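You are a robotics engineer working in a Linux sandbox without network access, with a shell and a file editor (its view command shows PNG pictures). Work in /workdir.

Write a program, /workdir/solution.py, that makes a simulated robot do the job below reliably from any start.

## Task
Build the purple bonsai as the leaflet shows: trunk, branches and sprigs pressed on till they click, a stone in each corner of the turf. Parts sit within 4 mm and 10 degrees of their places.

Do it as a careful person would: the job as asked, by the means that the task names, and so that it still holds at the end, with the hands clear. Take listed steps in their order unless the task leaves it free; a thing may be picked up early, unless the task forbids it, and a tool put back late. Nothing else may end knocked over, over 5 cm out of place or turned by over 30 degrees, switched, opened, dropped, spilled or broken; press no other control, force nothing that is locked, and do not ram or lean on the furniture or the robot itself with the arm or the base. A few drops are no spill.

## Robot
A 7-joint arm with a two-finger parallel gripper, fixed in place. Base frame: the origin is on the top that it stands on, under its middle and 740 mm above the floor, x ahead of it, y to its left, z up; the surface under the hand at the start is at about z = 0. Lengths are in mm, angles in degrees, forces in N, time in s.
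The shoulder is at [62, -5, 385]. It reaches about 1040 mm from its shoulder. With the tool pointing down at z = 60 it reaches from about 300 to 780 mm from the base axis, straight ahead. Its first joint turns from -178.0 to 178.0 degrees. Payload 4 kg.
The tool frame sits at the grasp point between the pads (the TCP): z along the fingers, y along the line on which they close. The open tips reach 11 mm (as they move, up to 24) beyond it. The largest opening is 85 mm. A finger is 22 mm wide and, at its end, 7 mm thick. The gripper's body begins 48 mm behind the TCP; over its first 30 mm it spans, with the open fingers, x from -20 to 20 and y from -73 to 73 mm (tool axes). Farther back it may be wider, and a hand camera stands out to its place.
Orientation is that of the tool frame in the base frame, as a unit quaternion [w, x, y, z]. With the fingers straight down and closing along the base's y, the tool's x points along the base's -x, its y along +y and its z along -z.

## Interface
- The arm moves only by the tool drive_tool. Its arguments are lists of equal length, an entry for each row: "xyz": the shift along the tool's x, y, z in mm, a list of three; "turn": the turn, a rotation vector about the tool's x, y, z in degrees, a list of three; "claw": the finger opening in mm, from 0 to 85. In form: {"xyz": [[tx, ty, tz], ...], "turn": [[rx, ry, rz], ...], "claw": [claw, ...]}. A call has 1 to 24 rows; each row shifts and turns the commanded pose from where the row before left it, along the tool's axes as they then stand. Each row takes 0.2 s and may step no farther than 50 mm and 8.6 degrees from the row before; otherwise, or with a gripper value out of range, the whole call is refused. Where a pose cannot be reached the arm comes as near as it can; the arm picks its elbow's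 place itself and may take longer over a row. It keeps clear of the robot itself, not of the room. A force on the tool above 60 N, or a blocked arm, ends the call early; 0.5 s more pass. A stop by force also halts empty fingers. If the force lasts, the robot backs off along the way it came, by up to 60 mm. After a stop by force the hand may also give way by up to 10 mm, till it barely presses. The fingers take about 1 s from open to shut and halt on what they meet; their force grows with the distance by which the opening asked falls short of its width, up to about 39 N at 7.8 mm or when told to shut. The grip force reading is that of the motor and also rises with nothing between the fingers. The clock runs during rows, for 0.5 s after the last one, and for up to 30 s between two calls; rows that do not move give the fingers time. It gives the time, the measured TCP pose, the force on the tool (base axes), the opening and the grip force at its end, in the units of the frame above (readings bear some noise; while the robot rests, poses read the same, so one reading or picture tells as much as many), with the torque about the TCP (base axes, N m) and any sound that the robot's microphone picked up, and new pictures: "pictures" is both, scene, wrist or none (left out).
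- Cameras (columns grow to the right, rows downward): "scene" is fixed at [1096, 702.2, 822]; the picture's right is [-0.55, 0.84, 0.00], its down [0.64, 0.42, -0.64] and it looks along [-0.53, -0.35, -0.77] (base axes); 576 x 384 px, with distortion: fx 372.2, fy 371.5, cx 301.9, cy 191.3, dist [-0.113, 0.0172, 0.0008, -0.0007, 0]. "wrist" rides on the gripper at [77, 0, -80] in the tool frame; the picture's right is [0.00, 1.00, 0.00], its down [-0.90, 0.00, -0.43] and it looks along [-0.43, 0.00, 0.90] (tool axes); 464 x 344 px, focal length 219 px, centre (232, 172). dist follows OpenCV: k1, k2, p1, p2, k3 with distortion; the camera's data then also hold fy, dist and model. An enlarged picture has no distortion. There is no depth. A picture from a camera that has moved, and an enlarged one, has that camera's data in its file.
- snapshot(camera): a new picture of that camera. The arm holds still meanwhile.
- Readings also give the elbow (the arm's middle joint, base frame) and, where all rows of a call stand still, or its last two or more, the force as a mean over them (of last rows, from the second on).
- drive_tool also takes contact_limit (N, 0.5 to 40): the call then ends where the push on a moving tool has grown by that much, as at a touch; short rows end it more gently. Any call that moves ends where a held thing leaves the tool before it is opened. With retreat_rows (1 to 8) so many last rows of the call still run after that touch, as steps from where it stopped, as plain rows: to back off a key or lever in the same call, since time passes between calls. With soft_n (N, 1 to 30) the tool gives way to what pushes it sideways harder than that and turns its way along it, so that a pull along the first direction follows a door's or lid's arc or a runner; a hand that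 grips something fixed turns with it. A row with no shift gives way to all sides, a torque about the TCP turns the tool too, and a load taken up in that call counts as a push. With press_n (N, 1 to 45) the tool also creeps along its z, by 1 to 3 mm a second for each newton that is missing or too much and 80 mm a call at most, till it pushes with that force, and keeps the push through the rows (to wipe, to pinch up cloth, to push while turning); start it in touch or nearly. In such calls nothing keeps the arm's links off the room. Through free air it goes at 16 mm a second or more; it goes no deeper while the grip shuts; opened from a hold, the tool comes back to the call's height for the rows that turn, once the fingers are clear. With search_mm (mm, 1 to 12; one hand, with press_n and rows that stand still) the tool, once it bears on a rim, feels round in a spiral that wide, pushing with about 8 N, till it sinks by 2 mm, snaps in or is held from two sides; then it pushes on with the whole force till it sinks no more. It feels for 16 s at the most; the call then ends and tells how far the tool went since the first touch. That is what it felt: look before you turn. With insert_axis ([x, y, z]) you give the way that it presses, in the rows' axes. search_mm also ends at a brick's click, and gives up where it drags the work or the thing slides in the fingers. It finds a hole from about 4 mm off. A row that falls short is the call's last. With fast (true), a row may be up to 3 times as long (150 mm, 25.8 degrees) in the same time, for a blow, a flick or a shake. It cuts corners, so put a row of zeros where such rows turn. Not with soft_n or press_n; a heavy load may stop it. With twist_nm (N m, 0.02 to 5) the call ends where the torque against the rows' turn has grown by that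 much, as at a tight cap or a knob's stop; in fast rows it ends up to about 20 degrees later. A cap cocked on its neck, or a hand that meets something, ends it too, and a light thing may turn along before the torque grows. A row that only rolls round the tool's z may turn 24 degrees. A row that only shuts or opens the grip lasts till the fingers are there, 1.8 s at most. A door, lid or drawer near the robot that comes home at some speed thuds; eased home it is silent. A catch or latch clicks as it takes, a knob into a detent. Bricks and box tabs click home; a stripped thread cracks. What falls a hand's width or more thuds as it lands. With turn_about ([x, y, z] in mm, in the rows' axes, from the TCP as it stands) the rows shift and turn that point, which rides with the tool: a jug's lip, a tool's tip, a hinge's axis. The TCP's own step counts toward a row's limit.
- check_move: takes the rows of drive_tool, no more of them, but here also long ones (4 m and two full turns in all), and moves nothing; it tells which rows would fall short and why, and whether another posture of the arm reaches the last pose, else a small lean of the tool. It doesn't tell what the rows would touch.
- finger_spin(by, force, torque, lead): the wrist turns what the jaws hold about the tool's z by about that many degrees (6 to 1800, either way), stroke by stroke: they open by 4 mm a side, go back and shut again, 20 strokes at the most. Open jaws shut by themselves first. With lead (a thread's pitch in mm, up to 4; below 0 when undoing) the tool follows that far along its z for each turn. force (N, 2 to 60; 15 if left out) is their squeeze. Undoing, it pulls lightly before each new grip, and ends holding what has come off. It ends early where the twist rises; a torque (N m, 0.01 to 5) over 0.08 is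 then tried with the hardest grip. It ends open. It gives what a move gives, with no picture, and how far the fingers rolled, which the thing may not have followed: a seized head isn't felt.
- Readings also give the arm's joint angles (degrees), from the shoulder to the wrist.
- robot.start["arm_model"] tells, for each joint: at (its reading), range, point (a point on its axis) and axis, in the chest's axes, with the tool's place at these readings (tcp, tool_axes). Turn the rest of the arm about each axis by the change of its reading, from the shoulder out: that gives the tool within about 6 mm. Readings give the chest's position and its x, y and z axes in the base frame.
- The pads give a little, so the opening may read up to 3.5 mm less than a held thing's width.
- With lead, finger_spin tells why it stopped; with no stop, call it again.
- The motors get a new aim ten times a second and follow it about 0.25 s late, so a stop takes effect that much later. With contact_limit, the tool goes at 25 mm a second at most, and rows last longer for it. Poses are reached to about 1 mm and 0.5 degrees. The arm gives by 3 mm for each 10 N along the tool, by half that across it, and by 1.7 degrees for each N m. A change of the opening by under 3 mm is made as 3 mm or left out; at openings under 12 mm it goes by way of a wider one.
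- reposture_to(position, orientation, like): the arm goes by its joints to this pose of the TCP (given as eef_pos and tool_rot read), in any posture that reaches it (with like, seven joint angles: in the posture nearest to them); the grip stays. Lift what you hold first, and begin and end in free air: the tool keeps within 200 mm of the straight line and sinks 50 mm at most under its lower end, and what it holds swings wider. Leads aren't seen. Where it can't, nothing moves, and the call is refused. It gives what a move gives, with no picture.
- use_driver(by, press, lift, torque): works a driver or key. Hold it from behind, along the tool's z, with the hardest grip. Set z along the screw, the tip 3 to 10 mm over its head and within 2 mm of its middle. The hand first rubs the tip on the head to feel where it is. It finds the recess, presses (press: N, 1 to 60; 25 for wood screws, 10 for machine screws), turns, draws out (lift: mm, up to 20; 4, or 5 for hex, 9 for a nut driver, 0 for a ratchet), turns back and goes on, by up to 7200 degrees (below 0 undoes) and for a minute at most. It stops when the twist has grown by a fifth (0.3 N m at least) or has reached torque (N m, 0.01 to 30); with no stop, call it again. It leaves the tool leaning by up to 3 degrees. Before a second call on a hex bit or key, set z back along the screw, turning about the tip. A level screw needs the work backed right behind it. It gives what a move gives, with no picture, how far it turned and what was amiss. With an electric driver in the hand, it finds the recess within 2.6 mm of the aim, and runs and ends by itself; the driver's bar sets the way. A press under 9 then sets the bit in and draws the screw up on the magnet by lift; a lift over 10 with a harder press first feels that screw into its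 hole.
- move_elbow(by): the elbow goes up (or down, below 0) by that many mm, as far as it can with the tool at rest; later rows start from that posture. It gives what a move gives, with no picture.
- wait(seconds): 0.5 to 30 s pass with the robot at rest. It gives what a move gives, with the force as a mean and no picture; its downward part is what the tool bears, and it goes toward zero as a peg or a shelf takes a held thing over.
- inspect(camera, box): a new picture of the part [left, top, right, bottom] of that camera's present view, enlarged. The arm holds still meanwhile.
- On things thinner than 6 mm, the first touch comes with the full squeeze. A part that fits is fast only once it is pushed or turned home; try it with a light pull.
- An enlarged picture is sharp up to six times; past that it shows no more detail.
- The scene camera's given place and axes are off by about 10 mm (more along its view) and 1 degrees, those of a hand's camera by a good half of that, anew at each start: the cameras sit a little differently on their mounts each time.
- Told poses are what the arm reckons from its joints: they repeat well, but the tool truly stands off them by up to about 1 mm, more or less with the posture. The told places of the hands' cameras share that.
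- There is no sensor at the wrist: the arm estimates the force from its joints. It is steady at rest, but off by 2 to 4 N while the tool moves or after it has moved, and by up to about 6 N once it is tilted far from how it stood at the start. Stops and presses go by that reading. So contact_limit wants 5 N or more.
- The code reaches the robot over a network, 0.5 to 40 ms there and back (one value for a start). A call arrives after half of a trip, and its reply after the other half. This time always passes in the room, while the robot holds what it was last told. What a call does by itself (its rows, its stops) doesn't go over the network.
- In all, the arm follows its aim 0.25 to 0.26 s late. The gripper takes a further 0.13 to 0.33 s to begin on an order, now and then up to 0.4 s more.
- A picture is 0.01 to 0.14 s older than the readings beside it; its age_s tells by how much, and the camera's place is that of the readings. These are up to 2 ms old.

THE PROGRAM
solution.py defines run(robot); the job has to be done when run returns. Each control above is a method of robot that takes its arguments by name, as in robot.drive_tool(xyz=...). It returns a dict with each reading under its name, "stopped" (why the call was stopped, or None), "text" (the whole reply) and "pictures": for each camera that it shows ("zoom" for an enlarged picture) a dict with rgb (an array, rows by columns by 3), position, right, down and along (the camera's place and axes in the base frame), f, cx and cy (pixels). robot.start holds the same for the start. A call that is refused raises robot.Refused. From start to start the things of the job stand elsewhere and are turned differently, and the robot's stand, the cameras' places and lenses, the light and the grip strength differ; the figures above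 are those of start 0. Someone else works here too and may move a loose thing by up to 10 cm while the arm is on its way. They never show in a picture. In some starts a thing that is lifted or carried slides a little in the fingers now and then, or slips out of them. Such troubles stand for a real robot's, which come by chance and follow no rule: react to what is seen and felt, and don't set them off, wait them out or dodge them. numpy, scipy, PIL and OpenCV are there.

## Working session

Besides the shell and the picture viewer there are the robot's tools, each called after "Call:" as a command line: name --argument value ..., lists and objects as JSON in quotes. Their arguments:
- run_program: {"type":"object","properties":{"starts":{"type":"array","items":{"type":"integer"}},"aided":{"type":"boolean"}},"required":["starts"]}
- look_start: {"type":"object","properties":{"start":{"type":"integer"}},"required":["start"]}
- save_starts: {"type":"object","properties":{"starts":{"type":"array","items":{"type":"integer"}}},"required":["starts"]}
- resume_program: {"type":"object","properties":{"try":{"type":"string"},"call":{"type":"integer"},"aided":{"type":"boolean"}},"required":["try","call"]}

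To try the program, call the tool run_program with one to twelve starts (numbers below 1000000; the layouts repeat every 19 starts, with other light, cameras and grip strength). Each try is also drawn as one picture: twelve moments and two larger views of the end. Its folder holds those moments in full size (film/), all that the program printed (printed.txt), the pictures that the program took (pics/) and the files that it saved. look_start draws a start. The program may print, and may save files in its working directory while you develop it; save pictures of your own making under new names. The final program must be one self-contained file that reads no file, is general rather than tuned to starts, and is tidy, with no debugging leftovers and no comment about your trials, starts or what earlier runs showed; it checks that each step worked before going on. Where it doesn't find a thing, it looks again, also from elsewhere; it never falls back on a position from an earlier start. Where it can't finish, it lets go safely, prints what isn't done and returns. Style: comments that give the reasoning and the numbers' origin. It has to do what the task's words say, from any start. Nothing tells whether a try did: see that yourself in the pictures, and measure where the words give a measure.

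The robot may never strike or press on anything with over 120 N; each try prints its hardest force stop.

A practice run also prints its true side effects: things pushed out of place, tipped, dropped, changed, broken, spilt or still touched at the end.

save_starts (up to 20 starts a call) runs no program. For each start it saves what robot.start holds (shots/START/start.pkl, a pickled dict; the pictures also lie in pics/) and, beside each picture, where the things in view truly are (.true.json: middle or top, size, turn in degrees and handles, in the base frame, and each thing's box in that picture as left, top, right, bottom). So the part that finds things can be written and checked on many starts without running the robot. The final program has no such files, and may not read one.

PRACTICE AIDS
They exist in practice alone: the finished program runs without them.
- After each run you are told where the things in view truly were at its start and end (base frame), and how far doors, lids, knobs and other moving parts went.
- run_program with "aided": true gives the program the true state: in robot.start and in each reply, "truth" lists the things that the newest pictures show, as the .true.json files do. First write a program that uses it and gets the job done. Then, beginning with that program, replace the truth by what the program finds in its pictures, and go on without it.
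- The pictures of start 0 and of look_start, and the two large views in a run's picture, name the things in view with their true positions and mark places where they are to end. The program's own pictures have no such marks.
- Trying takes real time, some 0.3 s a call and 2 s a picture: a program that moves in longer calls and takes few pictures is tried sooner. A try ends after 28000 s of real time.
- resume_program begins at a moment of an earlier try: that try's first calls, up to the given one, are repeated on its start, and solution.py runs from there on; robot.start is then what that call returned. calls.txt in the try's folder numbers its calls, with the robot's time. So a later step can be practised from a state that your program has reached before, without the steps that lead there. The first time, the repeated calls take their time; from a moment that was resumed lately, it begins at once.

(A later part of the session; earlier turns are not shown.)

```bash
cd /workdir && cat src/20_vision* src/30_hand*
```

```text
# ---------------------------------------------------------------- pictures and model fitting

# The hand camera's nominal place and axes (right, down, along) in the tool frame, from the robot's description.
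NOMINAL_MOUNT = pose([77, 0, -80], frame_zy([-0.4305, 0, 0.9026], [-0.9026, 0, -0.4305]))
MOUNT_PLAY = np.array([6, 6, 12, 0.7, 0.7, 0.7])  # its mounting error, from the same source
ARM_PLAY = np.array([0.3, 0.3, 0.3, 0.05, 0.05, 0.05])  # how far a told tool pose is off, from posture to posture
SCENE_DOUBT = np.array([15, 15, 15, 1, 1, 1])  # the scene camera's mounting error
SCENE_PLAY = np.array([1, 1, 1, 0.1, 0.1, 0.1])  # what is left of it after calibrating

# For each colour, the mix of red, green and blue that drops across its outline against wood, turf or black.
COLOUR_MIX = {
    "black": (-0.7, -0.3, 0), "white": (0, 0.2, 0.8), "grey": (0.5, 0, 0.5), "green": (-1.0, 1.3, -0.3),
    "red": (0.8, -1.0, 0.2), "yellow": (0.4, 0.6, -1.2), "blue": (-0.7, 0, 0.7),
    "stone": (0, 0, 0), "lilac": (0, 0, 0),  # told by their hue instead, as their shaded sides are darker than the table
    "hidden": (0, 0, 0),  # hides what is behind it, but its own outline is not trusted
    "leaves": (0, 0, 0),  # the same, but a stem in front of them is still made out
}
COLOURS = list(COLOUR_MIX)
WOOD = np.array([1, 0.85, 0.63])  # red : green : blue of the lit table, as a camera with no colour cast sees it


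def colour_gains(pixels):
    """The factors that take a camera's colour cast away, from pixels that mostly show wood."""
    pixels = pixels[pixels.max(1) < 250] + 5.0
    if len(pixels) < 50:
        return np.ones(3)
    lit = pixels[pixels.sum(1) >= np.median(pixels.sum(1))]
    gains = WOOD / np.median(lit / lit[:, :1], 0)
    return gains / gains.mean()


def balanced(rgb, gains):
    """A channel at its limit was really brighter still: white has to stay white."""
    out = rgb * np.float32(gains)
    return out + np.clip((rgb - np.float32(243)) / 10, 0, 1) * (out.max(-1, keepdims=True) - out)


def colour_masks(rgb):
    """How far each pixel is inside each colour class. Ratios of channels stand changes of light: the wood's
    shadows are browner than the wood, and white has about 1 : 0.97 : 0.9."""
    r, g, b = cv2.split(cv2.GaussianBlur(rgb, (0, 0), 0.6) + 5)
    bright = max(np.percentile(r[::4, ::4], 85), 150)
    warm = (b / r)[::4, ::4][(r > 0.6 * bright)[::4, ::4]]
    warm = warm[(warm > 0.45) & (warm < 0.76)]
    pale = 1.25 * np.clip(np.median(warm) if warm.size > 300 else 0.62, 0.57, 0.68)  # between wood and white, in this light
    # A stem has 1.45 : 1 : 1.3 in the light, but 1.35 to 1.8 : 1 : 0.97 in its crown's shade; leaves are deeper purple.
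    shaded = np.minimum.reduce([(b / g - 0.86) / 0.06, (r / g - 1.24) / 0.06, (2.1 - r / b) / 0.2])
    lilac = np.maximum((np.minimum(r, b) / g - 1.1) / 0.07, shaded)
    soft = cv2.GaussianBlur(rgb, (0, 0), 1.5) + 5  # the turf is as dark as the black parts, but green on the whole
    turf = (soft[..., 1] / np.maximum(soft[..., 0], soft[..., 2]) - 1.14) / 0.05
    return dict(
        white=np.minimum.reduce([(b / r - pale) / 0.04, (r / g - 0.87) / 0.04, (g / bright - 0.55) / 0.08]),
        black=np.minimum.reduce([(0.55 - r / bright) / 0.08, (0.3 * r + 4 - np.abs(r - b)) / 5, -turf]),
        wood=np.minimum.reduce([(pale - b / r) / 0.04, (1 - g / r) / 0.03, (g / r - 0.6) / 0.05, (r / bright - 0.4) / 0.08]),
        lilac=lilac,
        purple=(np.minimum(r, b) / g - 1.55) / 0.15,
        stem=np.minimum(lilac, (1.6 - (r + b) / 2 / g) / 0.07),
        pallor=b / r * np.clip(r / bright / 0.6, 0, 1),  # not a class: stones are paler than the table, boards less pale
        green=(g / np.maximum(r, b) - 1.07) / 0.07,
        turf=turf,
        red=np.minimum((r / np.maximum(g, b) - 1.85) / 0.2, (r - 60) / 15),
        yellow=np.minimum.reduce([(g / b - 2.1) / 0.25, (g / r - 0.68) / 0.04, (r - 70) / 15]),
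        blue=np.minimum((b / r - 1.5) / 0.2, (g / r - 1.1) / 0.1))


class View:
    """A picture with its camera, the tool's pose at the time, and the body of the robot, which hides things in it.
    The scene camera has no mount on the hand."""

    def __init__(self, picture, screen, tool, mount=None):
        self.raw, self.rgb = picture["rgb"], balanced(picture["rgb"], picture.get("gains", 1))
        self.size = np.array(self.rgb.shape[1::-1])
        self.focal = np.array([picture["f"], picture.get("fy", picture["f"])])
        self.centre = np.array([picture["cx"], picture["cy"]]) - 0.5  # told from the corner of the first pixel
        self.dist = np.array(picture.get("dist", [0] * 5), float)
        self.tool, self.screens, self.fixed = tool, [screen], mount is None
        self.pose = told_camera(picture) if self.fixed else tool @ mount
        self.play = SCENE_PLAY if self.fixed else ARM_PLAY
        self.masks = {}

    def behind(self, screens):
        """The same view with more things in it that only hide others."""
        view = copy(self)
        view.screens, view.masks = self.screens + screens, {}
        return view

    def mask(self, colour):
        """A picture that is 1 where the colour is, -1 where it is not, and 0 where the view is hidden."""
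        if not self.masks:
            free = (paint(self, [])[0] < 0).astype(np.float32)
            self.masks = {name: np.clip(value, -1, 1) * free for name, value in colour_masks(self.rgb).items()}
            self.masks["open"] = free
        return self.masks[colour]

    def probe(self, colour, points, leeway=0):
        """The colour's mask at these points; 0 outside the picture. With leeway, it falls off over so many mm."""
        pixels, depth = self.project(points)
        if not leeway:
            return sample(self.mask(colour), pixels, 0) * (depth > 5)
        if (colour, "distance") not in self.masks:
            self.masks[colour, "distance"] = cv2.distanceTransform((self.mask(colour) <= 0).astype(np.uint8), cv2.DIST_L2, 3)
        miss = sample(self.masks[colour, "distance"], pixels) * depth / self.focal[0]
        return np.maximum(1 - 2 * miss / leeway, -1) * self.probe("open", points)

    def blobs(self, colour, least=3):
        """Middles and areas of the patches of a colour, the largest first."""
        _, _, stats, middles = cv2.connectedComponentsWithStats((self.mask(colour) > 0).astype(np.uint8))
        order = 1 + np.argsort(-stats[1:, cv2.CC_STAT_AREA])
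        order = order[stats[order, cv2.CC_STAT_AREA] >= least]
        return middles[order], stats[order, cv2.CC_STAT_AREA]

    def project(self, points):
        """Pixels and depths of points."""
        local = (points - self.pose[:3, 3]) @ self.pose[:3, :3]
        depth = local[..., 2]
        flat = local[..., :2] / np.maximum(depth, 1.0)[..., None]
        if self.dist.any():
            r2 = np.minimum(np.sum(flat ** 2, -1, keepdims=True), 2.0)
            flat = flat * (1 + self.dist[0] * r2 + self.dist[1] * r2 ** 2)
        return flat * self.focal + self.centre, depth

    def rays(self, pixels):
        bent = (np.asarray(pixels, float) - self.centre) / self.focal
        flat = bent
        for _ in range(8 if self.dist.any() else 0):
            r2 = np.sum(flat ** 2, -1, keepdims=True)
            flat = bent / (1 + self.dist[0] * r2 + self.dist[1] * r2 ** 2)
        return unit(np.concatenate([flat, np.ones_like(flat[..., :1])], -1) @ self.pose[:3, :3].T)

    def on_level(self, pixels, z):
        """Where the rays of these pixels meet the level z."""
        rays = self.rays(pixels)
        return self.pose[:3, 3] + rays * ((z - self.pose[2, 3]) / np.minimum(rays[..., 2], -0.02))[..., None]

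    def shows(self, points, border=2):
        pixels, depth = self.project(points)
        return (depth > 5) & np.all((pixels >= border) & (pixels <= self.size - 1 - border), -1)


def told_camera(picture):
    axes = np.stack([picture["right"], picture["down"], picture["along"]], 1)
    return pose(picture["position"], Rotation.from_matrix(axes).as_matrix())


def sample(image, pixels, outside=None):
    """The image's values at pixel positions of any shape, interpolated."""
    flat = np.ascontiguousarray(np.clip(pixels, -1e4, 1e4), np.float32).reshape(-1, 2)
    width = 1024  # remap wants a two-dimensional map of moderate size
    grid = np.zeros((len(flat) // width + 1, width, 2), np.float32)
    grid.reshape(-1, 2)[:len(flat)] = flat
    mode = dict(borderMode=cv2.BORDER_REPLICATE) if outside is None else dict(borderValue=(outside,) * 4)
    values = cv2.remap(image, grid, None, cv2.INTER_LINEAR, **mode)
    return values.reshape((-1,) + image.shape[2:])[:len(flat)].reshape(pixels.shape[:-1] + image.shape[2:])


def ring(centre, radius, count=32):
    return np.asarray(centre, float) + radius * heading(np.arange(count) * 360.0 / count)


def drum(x, y, low, high, radius, top_radius=None, count=32):
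    """The corners of an upright cylinder or cone."""
    return np.vstack([ring([x, y, low], radius, count), ring([x, y, high], top_radius or radius, count)])


def block(xs, ys, zs):
    return np.array([[x, y, z] for x in xs for y in ys for z in zs], float)


class Shape:
    """What a thing looks like: convex solids (colour, corners) and black limbs, chains of balls (x, y, z, radius)."""

    def __init__(self, solids, limbs=()):
        self.solids = [(COLOURS.index(colour), np.asarray(corners, float)) for colour, corners in solids]
        self.limbs = [np.asarray(limb, float) for limb in limbs]

    def pieces(self, eye):
        """Convex pieces (colour, corners) that have the thing's outline as seen from this point of its frame."""
        out = list(self.solids)
        circle = ring([0, 0, 0], 1.0, 16)
        for limb in self.limbs:
            facing = frame_zy(limb[:, :3] - eye, unit([0.31, 0.83, 0.47]))
            discs = limb[:, None, :3] + limb[:, 3, None, None] * (circle @ np.swapaxes(facing, 1, 2))
            out += [(COLOURS.index("black"), discs[k:k + 2].reshape(-1, 3)) for k in range(len(limb) - 1)]
        return out


class Body:
    """A shape at a pose: in the base frame or, if held, in the tool frame. A fit may move it by about `play`
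    (three shifts, three turns, one standard deviation, along its frame's parent axes); None keeps it still."""

    def __init__(self, shape, at, play=None, held=False, pivot=(0, 0, 0)):
        self.shape, self.pose, self.held, self.pivot = shape, at, held, np.array(pivot, float)
        self.play = None if play is None else np.array(play, float)
        self.focus = np.inf  # only the outline within this distance of the pivot counts
        self.match, self.seen, self.seen_in = 0.0, 0, []

    def placed(self, view):
        return view.tool @ self.pose if self.held else self.pose


def screen_of(solids, at=np.eye(4), held=False):
    return Body(Shape([("hidden", corners) for corners in solids]), at, held=held)


def paint(view, bodies):
    """Paints the pieces of the bodies and the view's screens from far to near. Returns the picture of piece numbers
    (-1: none) and the pieces as (body number, piece number, colour, corners, pixels, outline's corner numbers)."""
    pieces = []
    for number, body in enumerate(bodies + view.screens):
        T = body.placed(view)
        for index, (colour, corners) in enumerate(body.shape.pieces(apply(inv(T), view.pose[:3, 3]))):
            colour = colour if number < len(bodies) else COLOURS.index("hidden")
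            corners = apply(T, corners)
            pixels, depth = view.project(corners)
            if depth.min() > 5 and (pixels.max(0) > 0).all() and (pixels.min(0) < view.size).all():
                hull = cv2.convexHull(pixels.astype(np.float32), returnPoints=False)[:, 0]
                pieces.append((norm(corners - view.pose[:3, 3]).max(), (number, index, colour, corners, pixels, hull)))
    pieces = [piece for _, piece in sorted(pieces, key=lambda p: -p[0])]
    label = np.full(view.size[::-1], -1, np.int32)
    for k, (_, _, _, _, pixels, hull) in enumerate(pieces):
        cv2.fillConvexPoly(label, np.round(np.clip(pixels[hull], -3e4, 3e4) * 16).astype(np.int32), k, shift=4)
    return label, pieces


def outline(view, bodies, spacing=4.0):
    """Points along the visible outlines, a few pixels apart, as a dict of arrays; None if there are none."""
    label, pieces = paint(view, bodies)
    rows = []
    for k, (number, index, colour, corners, pixels, hull) in enumerate(pieces):
        if COLOURS[colour] in ("hidden", "leaves") or len(hull) < 3:
            continue
        after = np.roll(hull, -1)
        side = pixels[after] - pixels[hull]
        length = norm(side)
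        ends = np.cumsum(length)
        along = np.arange((k * 0.618 % 1) * spacing, ends[-1], spacing)
        edge = np.searchsorted(ends, along)
        share = 1 - (ends[edge] - along) / np.maximum(length[edge], 1e-9)
        rows.append(np.column_stack([
            corners[hull[edge]] + share[:, None] * (corners[after[edge]] - corners[hull[edge]]),
            unit(side[edge, ::-1] * [1, -1]), np.tile([number, index, colour], (len(edge), 1)),
            hull[edge], after[edge], share]))
    if not rows:
        return None
    rows = np.vstack(rows)
    rows = rows[view.shows(rows[:, :3], 5)]
    pixels, normal, colour = view.project(rows[:, :3])[0], rows[:, 3:5], rows[:, 7]
    colour_of = np.array([p[2] for p in pieces] + [-1])

    def colour_at(offset):
        u, v = np.round(pixels + offset * normal).astype(int).T
        return colour_of[label[v, u]]

    # Only edges count that have the piece's colour on their inside and another one outside.
    outside, hidden = colour_at(1.6), COLOURS.index("hidden")
    keep = (colour_at(-1.2) == colour) & (outside != hidden) & (outside != colour) & (colour_at(3.5) != colour)
    keep &= (outside != COLOURS.index("leaves")) | (colour == COLOURS.index("lilac"))
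    if not keep.any():
        return None
    rows, mixes = rows[keep], np.array(list(COLOUR_MIX.values()))
    return dict(point=rows[:, :3], normal=rows[:, 3:5], body=rows[:, 5].astype(int), piece=rows[:, 6].astype(int),
                **{name: rows[:, 7] == COLOURS.index(name) for name in ("black", "stone", "lilac")},
                mix=mixes[rows[:, 7].astype(int)] - mixes[outside[keep]], corners=rows[:, 8:10].astype(int), share=rows[:, 10])


def stem_colour(view, pixels, outward, distances):
    """The stem's mask at these distances beyond some edge pixels; outward is 1 mm across the edge."""
    return np.array([sample(view.mask("stem"), pixels + distance * outward, 0) for distance in distances])


def stem_step(view, pixels, outward):
    """From -2 to 2, how well these pixels part stem colour from the rest."""
    return np.mean(stem_colour(view, pixels, outward, (-0.5, -1.2, -2.5)) - stem_colour(view, pixels, outward, (0.5, 1.2, 2.5)), 0)


def measure_outline(view, bodies, reach):
    """The outline's points, each with how far outside it (pixels, within reach mm) the picture has its edge,
    how clear that edge is (0 to 1) and how that distance changes as the point moves (pixels per mm)."""
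    o = outline(view, bodies)
    if o is None:
        return None
    pixels, depth = view.project(o["point"])
    o["scale"] = view.focal[0] / depth
    step = np.maximum(reach * o["scale"] / 10, 0.4)
    ticks = np.arange(-12, 13)
    spots = pixels[:, None] + (step[:, None] * ticks)[..., None] * o["normal"][:, None]
    line = sample(view.rgb, spots)

    def fall(profile):
        return np.pad(profile[:, :-4] + profile[:, 1:-3] - profile[:, 3:-1] - profile[:, 4:], ((0, 0), (2, 2)), "edge") / 2

    drop = fall(np.einsum("nkc,nc->nk", line, o["mix"]))
    r, g, b = (line[o["stone"]] + 5).transpose(2, 0, 1)
    drop[o["stone"]] = 250 * fall(b / np.maximum(r, g)) + 0.3 * np.abs(fall(g))
    rows = o["black"] | o["stone"]  # the turf's blades have edges all over, but a part has no turf just inside its own
    inside = spots[rows] - (np.maximum(2.5 * o["scale"], 3.5)[:, None] * o["normal"])[rows, None]
    drop[rows] *= 1 - np.maximum(sample(view.mask("turf"), inside, 0), 0)
    if o["lilac"].any():
        # Leaves have edges of hue all over, but only a stem has its own colour on the inside. Before a wall of that
        # same colour, it shows by its brightness.
        r, g, b = (line[o["lilac"]] + 8).transpose(2, 0, 1)
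        hue, light = 200 * np.abs(fall((r + b) / 2 / g)), np.abs(fall(g))
        edges = view, spots[o["lilac"]], (o["scale"][:, None] * o["normal"])[o["lilac"], None]
        drop[o["lilac"]] = ((hue + np.minimum(0.4 * light, 3 * hue)) * np.clip(stem_step(*edges), 0, 1)
                            + 1.5 * light * (stem_colour(*edges, (1.5, 4, 7, 10, 14)).min(0) > 0))
    best = np.clip(np.argmax(drop * np.exp(-0.5 * (ticks / 9) ** 2), 1), 3, 21)
    left, middle, right = (drop[np.arange(len(best)), best + k] for k in (-1, 0, 1))
    fine = np.clip(0.5 * (right - left) / np.maximum(2 * middle - left - right, 1e-3), -1, 1)
    o["offset"] = (ticks[best] + fine) * step
    o["clear"] = np.clip((middle / np.minimum(step / 0.7, 1) - 8) / 30, 0, 1)  # grain makes drops of up to 8 levels
    slope = np.sum(o["normal"] * (pixels - view.centre) / view.focal, 1)
    o["pull"] = o["scale"][:, None] * (np.column_stack([o["normal"], -slope]) @ view.pose[:3, :3].T)
    return o


def twist_rows(o, rows, about, axes=np.eye(3)):
    """How the offsets of these rows change with a shift (mm) and a turn (degrees) about a point, along given axes."""
    pull = o["pull"][rows]
    return np.hstack([pull @ axes, np.radians(np.cross(o["point"][rows] - about, pull)) @ axes])


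def fit(bodies, views, reaches=(3, 2, 1.2, 0.8, 0.6), mount=None):
    """Moves the bodies till their outlines lie on the pictures' edges, searching less far in each round.
    Each view's camera may give a little. With a mount, that is fitted too and returned."""
    count = len(bodies)
    first_view = 6 * count + 6
    # Blur fattens a view's outlines by some 0.4 pixels, and a grip makes a sprig's stem look up to 0.6 mm leaner.
    play = np.concatenate([np.full(6, 1e-4) if b.play is None else b.play for b in bodies]
                          + [MOUNT_PLAY if mount is not None else np.full(6, 1e-4)]
                          + [np.r_[view.play, 0.4, 0.6] for view in views])
    state = np.zeros(len(play))
    starts, tools = [b.pose for b in bodies], [v.tool for v in views]
    cameras = [v.pose for v in views]
    first_mount = mount
    for view in views:
        view.pose = view.pose if mount is None or view.fixed else view.tool @ mount
    for reach in list(reaches) + [None]:
        H, g = np.diag(play ** -2.0), -state / play ** 2
        good, seen = np.zeros((2, len(views), count))
        for k, view in enumerate(views):
            o = measure_outline(view, bodies, reach or reaches[-1])
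            if o is None:
                continue
            J = np.zeros((len(o["offset"]), len(play)))
            column, counts = first_view + 8 * k, np.ones(len(J), bool)
            for number, body in enumerate(bodies):
                rows, pivot = o["body"] == number, apply(body.placed(view), body.pivot)
                counts[rows] = norm(o["point"][rows] - pivot) < body.focus
                J[rows, 6 * number:6 * number + 6] = twist_rows(o, rows, pivot, view.tool[:3, :3] if body.held else np.eye(3))
                if view.fixed or not body.held:
                    J[rows, column:column + 6] = -twist_rows(o, rows, (cameras[k] if view.fixed else tools[k])[:3, 3])
                J[rows, column + 7] = body.held * o["lilac"][rows] * o["scale"][rows]
            if not view.fixed:
                J[:, 6 * count:first_view] = -twist_rows(o, slice(None), view.pose[:3, 3], view.tool[:3, :3])
            J[:, column + 6] = np.hypot(1, 0.6 * o["scale"])  # the models too are fat or lean, by some 0.2 mm
            error = o["offset"] - J[:, column + 6:column + 8] @ state[column + 6:column + 8]
            width = np.maximum(0.3 * (reach or reaches[-1]) * o["scale"], 0.5)
            weight = counts * o["clear"] / (1 + (error / width) ** 2) ** 2 / np.maximum(width, 1.0) ** 2
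            H += J.T @ (J * weight[:, None])
            g += J.T @ (weight * error)
            np.add.at(good[k], o["body"], counts & (o["clear"] > 0.2) & (np.abs(error) < np.maximum(0.55 * o["scale"], 0.9)))
            np.add.at(seen[k], o["body"], counts)
        if reach is None:
            break
        state += np.linalg.solve(H, g)
        for number, body in enumerate(bodies):
            body.pose = nudged(starts[number], state[6 * number:6 * number + 6], apply(starts[number], body.pivot))
        if mount is not None:
            mount = nudged(first_mount, state[6 * count:first_view])
        for k, view in enumerate(views):
            give = state[first_view + 8 * k:]
            if view.fixed:
                view.pose = nudged(cameras[k], give)
            else:
                view.tool = nudged(tools[k], give)
                view.pose = view.tool @ (inv(tools[k]) @ cameras[k] if mount is None else mount)
    for number, body in enumerate(bodies):
        body.seen, body.seen_in = int(seen[:, number].sum()), good[:, number].astype(int)
        body.match = good[:, number].sum() / max(body.seen, 1)
    DEV["H"] = H  # DEV
    for view, tool, camera in zip(views, tools, cameras):
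        view.fitted = view.pose
        view.tool, view.pose = tool, camera if mount is None or view.fixed else tool @ mount
    return mount


def fit_across(bodies, view, reaches):
    """One view tells little about how far away things are, so they keep their distance from its camera."""

    def sights():
        return [apply(body.placed(view), body.pivot * (not body.held)) - view.pose[:3, 3] for body in bodies]

    before = sights()
    fit(bodies, [view], reaches)
    for body, old, new in zip(bodies, before, sights()):
        back = (norm(old) - norm(new)) * unit(new)
        body.pose = shifted(body.pose, back @ view.tool[:3, :3] if body.held else back)


# ---------------------------------------------------------------- the gripper

def tip_depth(opening):
    """How far the fingertips reach beyond the TCP: they ride on 57 mm links, from 11 mm when open to 24 when shut."""
    return np.sqrt(57.15 ** 2 - (opening / 2 - 5.5) ** 2) - 32.55


@lru_cache(None)
def hand_boxes(opening):
    """The hand as boxes (low corner, high corner) in the tool frame, measured in pictures of it. Pads come first."""
    h, t = opening / 2, tip_depth(opening)
    finger = [[(-11, h, t - 38), (11, h + 6.5, t)],  # pad
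              [(-8, h + 6.5, t - 38), (8, h + 12.7, t - 8)],  # the finger behind it
              [(-19.5, h, t - 56), (19.5, h + 17, t - 38)],  # inner knuckle
              [(-14, h + 17, t - 56), (14, h + 33, t - 39)],  # outer knuckle
              [(-20, h, -95), (20, max(h + 33, 66), t - 56)]]  # linkage
    boxes = []
    for low, high in finger:
        boxes += [[low, high], [(low[0], -high[1], low[2]), (high[0], -low[1], high[2])]]
    boxes += [[(-20, -43, -95), (20, 43, -48)],  # palm
              [(-32, -40, -100), (32, 40, -62)],  # housing
              [(-38, -38, -250), (38, 38, -92)],  # wrist
              [(-57, -19, -122), (-36, 19, -80)],  # box on the wrist's back
              [(36, -20, -125), (101, 20, -74)],  # hand camera and its bracket
              [(30, -47, -178), (82, 47, -125)]]  # the arm's own camera housing
    return np.array(boxes, float)


@lru_cache(None)
def hand_corners(opening):
    return np.vstack([block(*box.T) for box in hand_boxes(opening)])


def hand_body(opening):
    """The fingers and the palm as the hand camera sees them: they hide a little more than their boxes."""
    solids = [block(*zip(low - 1, high + 1)) for low, high in hand_boxes(round(opening))[:8]]
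    solids.append(block((-20, 26), (-85, 85), (-56, -46)))
    return screen_of(solids, held=True)


def robot_body(kin, q, opening):
    """The whole robot as the scene camera sees it, with room for that camera's own error."""
    tool, points, _ = kin.chain(q)
    ball = np.vstack([drum(0, 0, -45, 45, 40, count=8), ring([0, 0, 0], 60, 8)])
    joints = [[60, 0, 140], points[1], points[3], points[5], tool[:3, 3] - 220 * tool[:3, 2]]
    solids = [np.vstack([ball + a, ball + b]) for a, b in zip(joints, joints[1:])]
    solids += [apply(tool, block(*zip(low - 0.5, high + 0.5))) for low, high in hand_boxes(round(opening))]
    solids += [block((-97, 123), (-135, 220), (50, 104)), drum(-55, 175, 100, 600, 35, count=8)]
    return screen_of(solids)


def gap_to_balls(tools, opening, balls, boxes=slice(None), most=40.0):
    """For each tool pose, the least distance (up to `most`) from the hand's boxes to the balls (x, y, z, radius)."""
    gaps = np.full(len(tools), most)
    low, high = hand_boxes(opening)[boxes].astype(np.float32).transpose(1, 0, 2)
    for first in range(0, len(tools), 256):
        some = tools[first:first + 256]
        local = apply(inv(some), balls[:, :3]).astype(np.float32)
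        roomy = (most + balls[:, 3:]).astype(np.float32)
        which, ball = np.nonzero(np.all((local > low.min(0) - roomy) & (local < high.max(0) + roomy), -1))
        points, least = local[which, ball], np.full(len(which), np.inf, np.float32)
        for a, b in zip(low, high):
            outside = np.maximum(np.maximum(a - points, points - b), 0)
            least = np.minimum(least, np.einsum("nk,nk->n", outside, outside))
        np.minimum.at(gaps, first + which, np.sqrt(least) - balls[ball, 3])
    return gaps
```

```bash
cd /workdir && cat src/85_hold* | head -330
```

```text
# ---------------------------------------------------------------- taking, holding and laying down

EASE = 5  # how much wider than a part the fingers open to leave it


class Step:
    """One part's place on the planter or on its mate, and how far the peg or pin there goes into it."""

    def __init__(self, name, kind, place, depth=0.0, mate=None):
        self.name, self.kind, self.place, self.depth, self.mate = name, kind, place, depth, mate
        self.measured = None  # where the part is seen to sit: the pegs leave it about 3 degrees of play
        self.fast = kind is STONE  # whether it needs no more pressing
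        # The ways to leave it there: a sprig is round, and the rim may keep the fingers from setting a stone quite down.
        # A stone is a little lopsided, and turns back by about 2 degrees as it settles.
        self.ways = level_poses([0, 0, 0], 5 if kind is SPRIG else 360)
        if kind is STONE:
            self.ways = pose(np.outer(np.arange(9), UP), rot(2 * UP))

    @property
    def seat(self):
        """The part's pose in the planter's frame. Each degree of the trunk's turn would put the outermost pin 2.4 mm
        off (140 mm from the trunk's peg, 100 from its branch's), so the branches use their own play to turn back."""
        if self.measured is not None:
            return self.measured
        if self.mate is None:
            return self.place
        back = np.clip(-1.4 * azimuth_of(self.mate.seat[:3, 0]), -2, 2) if self.mate.kind is TRUNK else 0
        return self.mate.seat @ self.place @ pose(axes=rot(back * UP))


def leaflet_steps():
    """In the leaflet's order. Within one of its pictures the lower pins come first, while the hand has room there."""
    trunk = Step("trunk", TRUNK, TRUNK_SEAT, 17.4)
    branches = {colour: Step(BRANCHES[colour].name, BRANCHES[colour], pose(top, rot(azimuth * UP)), PEG_LENGTH, trunk)
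                for colour, (top, azimuth) in STUBS.items()}
    steps = [*(Step(f"stone {k + 1}", STONE, place) for k, place in enumerate(STONE_PLACES)), trunk, *branches.values()]
    for mates in ((trunk, branches["blue"]), [branches["red"]], [branches["yellow"]]):
        sprigs = [Step(f"sprig {k + 1} on the {mate.name}", SPRIG, pose(pin), PIN_LENGTH, mate)
                  for mate in mates for k, pin in enumerate(mate.kind.pins)]
        steps += sorted(sprigs, key=lambda step: step.seat[2, 3])
    return steps


class Handler(Bench):
    def rate(self, poses, grips, obstacles, spare, **options):
        """Costs and postures (poses x grips) of the hand at a part that stands at one of these poses."""
        tools = np.reshape(poses, (-1, 1, 4, 4)) @ grips["tool"]
        widths = np.broadcast_to(grips["width"], tools.shape[:2])
        cost, q = rate_grips(self.kin, obstacles, tools.reshape(-1, 4, 4), widths.ravel(), spare, self.arm.joints, **options)
        return cost.reshape(tools.shape[:2]), q.reshape(*tools.shape[:2], 7)

    def blindness(self, tools, q, seat, obstacles):
        """What it costs that the cameras cannot watch a sprig go on: the tree may hide the pin from the hand camera,
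        the robot may hide it from the scene camera, or both may look the same way."""
        pin, scene = apply(seat, 6 * UP), self.arm.scene.pose[:3, 3]
        sights = unit(apply(shifted(tools, 20 * UP), self.arm.mount[:3, 3]) - pin)
        hidden = short_of(obstacles.ball_gap(pin + sights[:, None] * np.arange(20, 110, 8)[:, None], 0), 6)
        beam = Obstacles(obstacles.blocks[:1], chain_balls([(*pin, 0), (*scene, 0)], 10))
        blocked = short_of(np.minimum(beam.hand_gap(tools, 42), beam.arm_gap(self.kin, q)), 12)
        return 3 * np.minimum(hidden, 1) + 2 * np.minimum(blocked + short_of(angle_between(sights, scene - pin), 70), 1)

    def seat_costs(self, step, without):
        """For each firm grip, the cost of putting the part in its place with it."""
        grips, stone, obstacles = step.kind.grips, step.kind is STONE, self.obstacles(without)
        seat = self.planter.pose @ step.seat @ (step.ways[-1] if stone else np.eye(4))
        (cost,), (q,) = self.rate(seat, grips, obstacles, EASE, upward=step.kind is SPRIG)
        if step.kind is SPRIG:  # grips that differ only by a turn about the stem serve alike
            cost += 1.2 * self.blindness(seat @ grips["tool"], q, seat, obstacles)
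            family = np.unique(grips["tool"][:, 2].round(2) + 0.0, axis=0, return_inverse=True)[1].ravel()
            cost = np.array([cost[family == k].min() for k in range(family.max() + 1)])[family]
        return cost + grips["cost"]

    def way_out(self, part):
        """The direction in which to lift a part: straight up, unless something overhangs it or the table's edge is near."""
        ways, obstacles = np.vstack([UP, *(heading(np.arange(0, 360, 45.0), e) for e in (60, 35))]), self.obstacles(part)
        room = np.min([obstacles.load_gap(shifted(part.pose, far * ways), part.kind.balls) for far in (12, 25, LIFT)], 0)
        brink = short_of(self.leeway(part.middle + LIFT * ways), 110)
        return UP if part.on_peg else ways[np.argmin(short_of(room, 4) + 2 * brink - ways[:, 2])]

    def pick_costs(self, part, grips):
        """Grips like those that have failed on the part cost more."""
        cost, q = self.rate(part.pose, grips, self.obstacles(part), part.kind.spare,
                            least=0 if part.kind is STONE else 1.2, way=self.way_out(part))
        cost[0] += part.on_peg * np.maximum(off_axis(grips["tool"]) - 10, 0) / 4  # pinched far from its socket, it tends to jam
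        for tool in part.tried:
            cost[0] += 4 * (norm(grips["tool"][:, :3, 3] - tool[:3, 3]) < 12) * (angle_between(grips["tool"][:, :3, 1], tool[:3, 1]) < 20)
        return cost[0], q[0]

    def spread_out(self, kind, rests, obstacles, count, propped=False):
        """These ways for a part to lie, turned every way on the places of the bare table that have the most room
        round them and are in easy reach, and what each costs for being near the table's edge or upside down. A branch
        may also be propped up all round the boards."""
        places = apply(self.table, block(np.arange(-540, 541, 20), np.arange(100, 500, 20), [0]))
        room = cKDTree(obstacles.balls[obstacles.balls[:, 2] < 250, :2]).query(places[:, :2])[0]
        merit = np.minimum(room, 130) - 0.3 * np.maximum(np.abs(norm(places[:, :2] - self.kin.shoulder[:2]) - 560) - 120, 0)
        merit -= 60 * short_of(self.to_edge(places), 180)
        merit[obstacles.block_gap((places + 12 * UP)[:, None]) < 10] = -np.inf
        spots = np.array(distinct(pose(places[np.argsort(-merit)]), count, 55, 0))
        rests = (level_poses(spots[:, :3, 3], 30)[:, None] @ rests).reshape(-1, 4, 4)
        if kind in BRANCHES.values() and propped:
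            for board in self.boards:
                edge = loop_balls(rounded(*(board.kind.core[-1, :2] - 18), 1, 0), 0, 45)[:, :3]
                rests = np.vstack([rests, board.pose @ level_poses(edge, 30) @ kind.propped])
            rests = rests[self.to_edge(rests[:, :3, 3]) > 70]
        rests = rests[obstacles.load_gap(shifted(rests, 9 * UP), kind.balls) > 6]
        return rests, 5 * short_of(self.to_edge(apply(rests, kind.middle)), 180) + 10 * upside_down(kind, rests)

    def locate(self, part):
        """Looks at a part from two sides, or more if its outline is not clear, and farther round if it is not there."""
        DEV["tag"] = "locate"  # DEV
        kind, views, new = part.kind, [], None
        for elevations in ((88, 70, 55, 42), (88, 70, 55, 42), (55, 42, 30), (70, 55, 42)):
            self.vantage(part.middle, 230, views, elevations, steep=kind is STONE and not views)
            views.append(self.arm.look(part.middle, kind.reach + 55))
            if len(views) > 1:
                found = [p for p in self.take_stock(views, part.middle, kind.reach + 40, {SPRIG, STONE, kind}) if p.kind is kind]
                new = min(found, key=lambda p: norm(p.middle - part.middle), default=None) or self.confirm(part, views)
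                if new is not None:
                    fit([new], new.views, (5, 3, 2, 1.2, 0.8, 0.6))
                    log("located match %.2f" % new.match, new.seen); note_truth(new)  # DEV
                    if new.match > 0.45 and new.seen > 15:
                        break
                elif len(views) > 2:
                    break
        self.loose = [other for other in self.loose if other is not part or other is new]
        if new is None:
            self.search(part.middle, kind.reach + 115)
            raise Trouble(f"the {kind.name} is not where it was")
        new.tried = part.tried if norm(new.middle - part.middle) < 6 else []
        new.failures = part.failures
        return new

    def confirm(self, part, views):
        """The finders expect things to lie on something level. One that sits askew on the tree is only fitted anew."""
        part.views = self.screened(views, pot=False)
        fit([part], part.views, (6, 4, 3, 2, 1.2, 0.8))
        if part.match > 0.4 and part.seen > 15 or part.kind is SPRIG and presence(part, part.views) > 0.5:
            self.loose += [] if part in self.loose else [part]
            return part

    def search(self, middle, radius):
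        DEV["tag"] = "search"  # DEV
        self.take_stock(self.look_round(middle, 350, radius + 15, 3), middle, radius, KIT)

    def plan_detour(self, part, seat_cost):
        """The ways to take a part and lay it down so that it can be taken better: grips, costs, postures,
        and the rests with their onward costs."""
        kind, obstacles = part.kind, self.obstacles(part)
        # A sprig is round, so once it is held it counts as pinched along its y.
        finals = some_best(np.where((kind is not SPRIG) | (np.abs(kind.grips["tool"][:, 1, 1]) > 0.99), seat_cost, np.inf), 80)
        grips = {key: np.concatenate([kind.grips[key], column]) for key, column in loose_grips(self.kin, obstacles, part).items()}
        cost, q = self.pick_costs(part, grips)
        cost += grips["cost"]
        picks = some_best(cost, 60)
        if not len(picks) or not len(finals):
            raise Trouble(f"the {kind.name} is out of reach")
        grips, cost, q = subset(grips, picks), cost[picks], q[picks]
        held = dict(grips, tool=pose(axes=axis_turns(UP, (kind is SPRIG) * (90 - azimuth_of(grips["tool"][:, :3, 1])))) @ grips["tool"])
        ways = np.vstack([kind.rests, kind.on_edge]) if upside_down(kind, part.pose) else kind.rests
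        for spots in (6, 35):
            rests, risk = self.spread_out(kind, ways, obstacles, spots, part.failures < 4)
            total = self.rate(rests, held, obstacles, EASE)[0] + cost
            useful = some_best(total.min(1) + risk, 300)
            rests, total = rests[useful], total[useful]
            lying = pose(rests[:, :3, 3], frame_zy(rests[:, :3, 2], np.cross(UP, rests[:, :3, 2]))) if kind is SPRIG else rests
            onward = (self.rate(lying, subset(kind.grips, finals), obstacles, kind.spare)[0] + seat_cost[finals]).min(1)
            # A poor rest may still lead to a better one, the more likely the nearer it is.
            onward = np.minimum(onward, 20 + norm(rests[:, :3, 3] - self.kin.shoulder) / 100) + risk[useful]
            total = (total + onward[:, None]).min(0, initial=np.inf)
            if total.min() < 16:
                break
        DEV["held"] = held  # DEV
        return grips, total, q, rests, onward

    def choose(self, step):
        """The loose part that is easiest to bring to this step's place, and what each grip costs there."""
        kind = step.kind
        parts = [part for part in self.loose if part.kind is kind]
        if not parts:
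            self.stock_in_doubt = True
            raise Trouble(f"no {kind.name} is to be found")
        parts = [part for part in parts if part.middle[2] > TURF and part.failures < 3][:1] or parts  # those are in the way
        seat_cost = self.seat_costs(step, parts[0] if len(parts) == 1 else None)
        costs = [self.pick_costs(part, kind.grips)[0] for part in parts]
        ranks = [min((cost + seat_cost).min(), cost.min() + 20, 35) + 4 * part.failures ** 2 for cost, part in zip(costs, parts)]
        log("ranks", np.array(ranks))  # DEV
        return parts[np.argmin(ranks)], seat_cost

    def fetch(self, step):
        """Takes a part for this step, if need be by way of laying it down otherwise. Returns when it is held ready."""
        kind = step.kind
        for _ in range(4):
            part, seat_cost = self.choose(step)
            part = self.locate(part)
            part.failures += 1  # this counts against it for as long as it is not in its place
            cost, q = self.pick_costs(part, kind.grips)
            log("pick", np.isfinite(cost).sum(), "seat", np.isfinite(seat_cost).sum(), "both", np.isfinite(cost + seat_cost).sum(), "best %.1f" % (cost + seat_cost).min())  # DEV
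            direct = cost + seat_cost
            if direct.min() > 9:
                grips, detour, detour_q, rests, onward = self.plan_detour(part, seat_cost)
                log("detour %.1f" % detour.min(initial=99), len(detour), len(rests))  # DEV
                if detour.min(initial=np.inf) + 3 < direct.min():
                    self.pick(part, grips, detour, detour_q, rough=kind is SPRIG)  # its crown may hide its stem
                    self.lay_down(rests, onward)
                    continue
            return self.pick(part, kind.grips, direct, q)
        raise Trouble(f"the {kind.name} does not come to lie in a useful way")

    def grasp(self, part, grips, cost, q):
        """Shuts the fingers on a loose part with the cheapest grip that the arm can get to."""
        arm, kind = self.arm, part.kind
        arm.grip(grips["width"][np.argmin(cost)] + kind.spare)
        k = self.travel(q, way_back(part.pose @ grips["tool"]), cost, self.obstacles())
        if k is None:
            raise Trouble(f"the {kind.name} is out of reach")
        grip, width = grips["tool"][k], grips["width"][k]
        arm.grip(width + kind.spare)
        part.tried = part.tried + [grip]
        log("grip", k, "cost %.1f" % cost[k], "width", width, "z in part", grip[:3, 2], "at", grip[:3, 3], "z", (part.pose @ grip)[:3, 2])  # DEV
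        DEV["tag"] = "before"  # DEV
        view = self.screened([arm.look(part.middle, kind.reach + 12)], pot=part.middle[2] < TURF)
        before = part.pose  # DEV
        if presence(part, view) < 0.3:
            raise Trouble(f"the {kind.name} has been moved")
        fit([part], part.views + view, (5, 3, 2, 1.2, 0.8, 0.6))
        log("sharpened %.1f %.1f" % gap(before, part.pose), "match %.2f" % part.match, part.seen); note_truth(part)  # DEV
        at = part.pose @ grip
        at = shifted(at, max(2.0 - apply(at, hand_corners(width))[:, 2].min(), 0) * UP)
        arm.glide(at @ pose([0, 0, -38]), 15)
        if not arm.line(at, 5, contact_limit=7) or gap(arm.tool, at)[0] < 2.5:
            arm.grip(0)
            arm.rest()
            # The pads read up to 3.5 mm under a part's width, limbs are knotty, a crown gives and a stone may turn.
            if max(width - (14 if kind in (SPRIG, STONE) else 7), 3) < arm.opening < width + 7:
                self.loose.remove(part)
                self.held = Part(kind, inv(arm.tool) @ part.pose, hold_play(kind))
                self.held.held, self.held.width, self.held.failures = True, width, part.failures
                return
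        arm.grip(width + kind.spare)
        arm.line(way_back(arm.aim), 12)
        raise Trouble(f"the fingers did not get round the {kind.name}")

    def width_held(self):
        """In steps of 3 mm, so that the few shapes of the hand can be kept. A crown springs back from the squeeze by
        nearly a third, to 42 mm or more."""
        opening = self.arm.opening
        if self.held.kind is SPRIG and opening > 20:
            opening = max(opening, min(1.25 * opening, 48), self.held.width, 42)
        return 3 * np.ceil(opening / 3)

    def draw_off(self, part):
        """Rocked about its socket as it rises, a branch does not jam on its square peg. If it does, the board's 6 N
        hang on the hand; else the force reading ends within 2 N of half its former offset."""
        arm = self.arm
        at, offset = arm.aim, arm.force[2]
        for heights in np.arange(0, 16, 0.4).reshape(2, -1):
            arm.drive([nudged(at, np.r_[h * UP, 2.5 * heading(110 * h)], apply(part.pose, [0, 0, 6])) for h in heights])
        arm.line(shifted(at, 20 * UP), 3)
        log("drawn off %.1f" % (arm.force[2] - offset / 2))  # DEV
        if arm.force[2] - offset / 2 < -4:
            raise Trouble(f"the {part.kind.name} takes the board along")

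    def pick(self, part, grips, cost, q, rough=False):
        arm = self.arm
        self.grasp(part, grips, cost, q)
        at = arm.aim
        try:
            if part.on_peg and part.kind is not SPRIG:
                self.draw_off(part)
            if arm.line(shifted(at, LIFT * self.way_out(part)), 5, contact_limit=25) and self.holding():
                raise Trouble(f"the {part.kind.name} does not come free")
            self.measure_held(rough)
        except Trouble:
            if self.holding():  # what is badly held is not carried about
                arm.line(at, 3, contact_limit=8)
                self.let_go()
                self.loose.append(part)
            raise
        self.draw_in()

    def draw_in(self):
        """Takes the part that has just been lifted straight in from the table's edge or the end of the arm's reach,
        as far as the way is free, so that it does not hang there while its route is planned."""
        arm, held, obstacles = self.arm, self.held, self.obstacles()
        shifts = heading(np.arange(0, 360, 20.0))[:, None] * np.arange(0, 151, 10)[:, None]  # directions x distances
        tools = shifted(arm.aim, shifts.reshape(-1, 3))
        q, miss = self.kin.refine(tools, np.tile(arm.joints, (len(tools), 1)), 10)
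        room = np.min([obstacles.hand_gap(tools, round(arm.opening)), obstacles.load_gap(tools, held.balls),
                       obstacles.arm_gap(self.kin, q)], 0)
        bent = q[:, 5] * np.sign(arm.joints[5]) > min(15, abs(arm.joints[5]) - 2)  # a wrist that straightens whirls round
        calm = bent & (miss < 1) & (self.kin.slack(q) > 3) & (np.abs(q - arm.joints).max(1) < 45)
        free = np.cumprod((calm & (room > min(12, room[0] - 1))).reshape(shifts.shape[:2]), 1).ravel()
        gain = np.minimum(self.leeway(apply(tools, held.middle)), 170) - 0.4 * norm(shifts).ravel()
        log("draw in", (tools[np.argmax(free * (gain - gain[0]))] - arm.aim)[:3, 3], "gain %.0f from %.0f" % (np.max(free * (gain - gain[0])), gain[0]))  # DEV
        gain = free * (gain - gain[0])
        if gain.max() > 10:
            arm.glide(tools[np.argmax(gain)], 15)

    def holding(self):
        """Fingers that are told to shut end at 0 if nothing is between them."""
        self.arm.rest()
        return self.held is not None and self.arm.opening > 2.5

    def measure_held(self, rough=False):
        """Finds out how the part sits in the fingers now. If a rough idea will do, it need not be seen."""
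        arm, held = self.arm, self.held
        if not self.holding():
            raise Trouble(f"the {held.kind.name} has slipped out of the fingers")
        DEV["tag"] = "held"  # DEV
        view = arm.look(apply(arm.tool, held.middle), held.kind.reach + 12)
        before = held.pose  # DEV
        found = find_in_hand(held, view, arm.opening)
        held.width = self.width_held()
        log("in hand", (held.pose - before)[:3, 3], rotvec(held.pose[:3, :3] @ before[:3, :3].T), "match %.2f" % held.match, held.seen); note_truth(held, arm.tool)  # DEV
        if not found and not rough:
            raise Trouble(f"the {held.kind.name} is not to be made out in the fingers")

    def bring(self, goals, extra=0.0, on_pin=False):
        """Carries the held part over the best of these goals, and returns its number."""
        held, obstacles = self.held, self.obstacles()
        tools = goals.reshape(-1, 4, 4) @ inv(held.pose)
        least = 0 if on_pin else -2  # between two crowns on the tree, a finger with no room to spare gets wedged
        cost, q = rate_grips(self.kin, obstacles, tools, np.full(len(tools), held.width), EASE, self.arm.joints, least, upward=on_pin)
        cost += extra + (self.blindness(tools, q, goals[0], obstacles) if on_pin else 0)
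        len(cost) and log("bring", np.sort(cost)[:4], np.argmin(cost), on_pin and self.blindness(tools, q, goals[0], obstacles)[np.argmin(cost)])  # DEV
        k = self.travel(q, shifted(tools, LIFT * UP), cost, obstacles)
        if k is None:
            raise NoWay(f"no way to carry the {held.kind.name} there")
        return k
```

```bash
cd /workdir && ls tmp/*.py | tr '\n' ' '; ls -d runs/* 2>/dev/null | tail -5; ls | head -50; cat tmp/ends_059.txt | python tmp/chk2.py; time python tmp/y1.py
```

```text
tmp/40_staves.py tmp/72_old.py tmp/b1.py tmp/b10.py tmp/b2.py tmp/b3.py tmp/b4.py tmp/b5.py tmp/b6.py tmp/b7.py tmp/b8.py tmp/b9.py tmp/ba.py tmp/c1.py tmp/c2.py tmp/c3.py tmp/c4.py tmp/chk.py tmp/chk2.py tmp/cs.py tmp/cs2.py tmp/e1.py tmp/e2.py tmp/ed.py tmp/ends.py tmp/f1.py tmp/f2.py tmp/f3.py tmp/f4.py tmp/fun.py tmp/g1.py tmp/h1.py tmp/h2.py tmp/h3.py tmp/hops.py tmp/le.py tmp/le2.py tmp/le3.py tmp/le4.py tmp/le5.py tmp/lib.py tmp/lint.py tmp/lt.py tmp/lu.py tmp/lw.py tmp/lx.py tmp/m1.py tmp/parts.py tmp/pg.py tmp/pr.py tmp/r1.py tmp/r2.py tmp/s40.py tmp/sf.py tmp/st.py tmp/stock.py tmp/sy.py tmp/t1.py tmp/t10.py tmp/t11.py tmp/t12.py tmp/t13.py tmp/t14.py tmp/t15.py tmp/t16.py tmp/t17.py tmp/t18.py tmp/t19.py tmp/t2.py tmp/t20.py tmp/t21.py tmp/t22.py tmp/t23.py tmp/t24.py tmp/t25.py tmp/t26.py tmp/t3.py tmp/t30.py tmp/t31.py tmp/t32.py tmp/t33.py tmp/t4.py tmp/t40.py tmp/t41.py tmp/t42.py tmp/t43.py tmp/t44.py tmp/t45.py tmp/t46.py tmp/t47.py tmp/t48.py tmp/t49.py tmp/t5.py tmp/t50.py tmp/t51.py tmp/t52.py tmp/t53.py tmp/t54.py tmp/t55.py tmp/t56.py tmp/t6.py tmp/t60.py tmp/t61.py tmp/t62.py tmp/t63.py tmp/t64.py tmp/t7.py tmp/t70.py tmp/t71.py tmp/t72.py tmp/t73.py tmp/t74.py tmp/t75.py tmp/t76.py tmp/t77.py tmp/t78.py tmp/t8.py tmp/t9.py tmp/u1.py tmp/u2.py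 tmp/u3.py tmp/u4.py tmp/v1.py tmp/v2.py tmp/w1.py tmp/w2.py tmp/w3.py tmp/w4.py tmp/w5.py tmp/w6.py tmp/warp.py tmp/x.py tmp/x1.py tmp/x2.py tmp/x3.py tmp/y1.py tmp/z1.py runs/059_start138
runs/060_start123
runs/060_start125
runs/060_start126
runs/060_start154
__pycache__
build.sh
dev.py
exp
lg.sh
ln.sh
mont.py
pics
prep.py
runs
sh.sh
shots
solution.py
src
start0
tmp
tr.sh
136 stones worst 2.1 mm 5 deg 4 | turns [0, 0, -1, 1] off [0.5, 0.7, 0.8] | sprigs f8:1.4 f9:1.7 l1:1.0 l2:0.6 s5:0.8 s6:1.5 t0:0.8
138 stones worst 0.9 mm 2 deg 4 | turns [-1, 0, 1, 1] off [0.6, 0.9, 0.5] | sprigs f7:1.6 f8:1.7 f9:1.8 l2:1.2 l3:0.9 s4:0.8 s5:0.7
154 stones worst 1.3 mm 4 deg 4 | turns [-2, -3, 1, -2] off [3.5, 0.7, 3.0] | sprigs f7:3.1 f8:2.1 f9:1.7 l1:6.2 s4:1.1 s5:1.1 t0:0.8
125 stones worst 2.3 mm 3 deg 4 | turns [-1, -1, 1, 0] off [1.9, 0.2, 1.1] | sprigs f8:0.8 f9:0.5 l1:2.3 l2:1.8 l3:2.2 s4:0.6 s5:0.9
123 stones worst 1.2 mm 3 deg 4 | turns [-1, -1, 0, 0] off [1.4, 2.1, 1.9] | sprigs f7:0.8 f9:0.8 l1:3.2 l2:1.8 l3:1.8 s6:1.4 t0:0.9
126 stones worst 2.0 mm 1 deg 4 | turns [0, 0, 4, 0] off [1.0, 2.1, 0.3] | sprigs f7:0.6 f9:1.1 l1:1.1 l2:1.5 s5:2.9 s6:2.9 t0:0.6
030_start2 forked branch 116 2.8 -> 2.1 [70 24] 0.61 tool z [-0.  -0.2 -1. ]
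031_start27 trunk 72 2.1 -> 1.8 [186  95] 0.48 tool z [-0.3  0.8 -0.6]
031_start33 trunk 68 3.1 -> 3.0 [151  66] 0.42 tool z [ 0.2  0.7 -0.7]
032_start28 trunk 77 5.4 -> 6.0 [125  42] 0.33 tool z [-0.3  0.8 -0.5]
032_start29 short branch 106 -1.4 -> -1.8 [44  7] 0.45 tool z [ 0. -0. -1.]
032_start35 short branch 96 -2.1 -> -2.2 [133  67] 0.53 tool z [-0.4  0.8 -0.4]
033_start48 forked branch 110 2.1 -> 2.1 [71  6] 0.63 tool z [-0.  -0.2 -1. ]
034_start51 long branch 90 -2.9 -> -1.9 [88 34] 0.44 tool z [ 0.3  0.5 -0.8]
037_start61 long branch 81 -3.5 -> -3.8 [80 74] 0.48 tool z [ 0.4  0.5 -0.8]
037_start67 forked branch 111 3.0 -> 2.9 [69 14] 0.78 tool z [-0.  -0.2 -1. ]
037_start70 short branch 130 -3.1 -> -4.0 [43  7] 0.63 tool z [ 0.  0. -1.]
[1.21 0.99]
real	1m6.247s
user	1m4.561s
sys	0m0.446s
```

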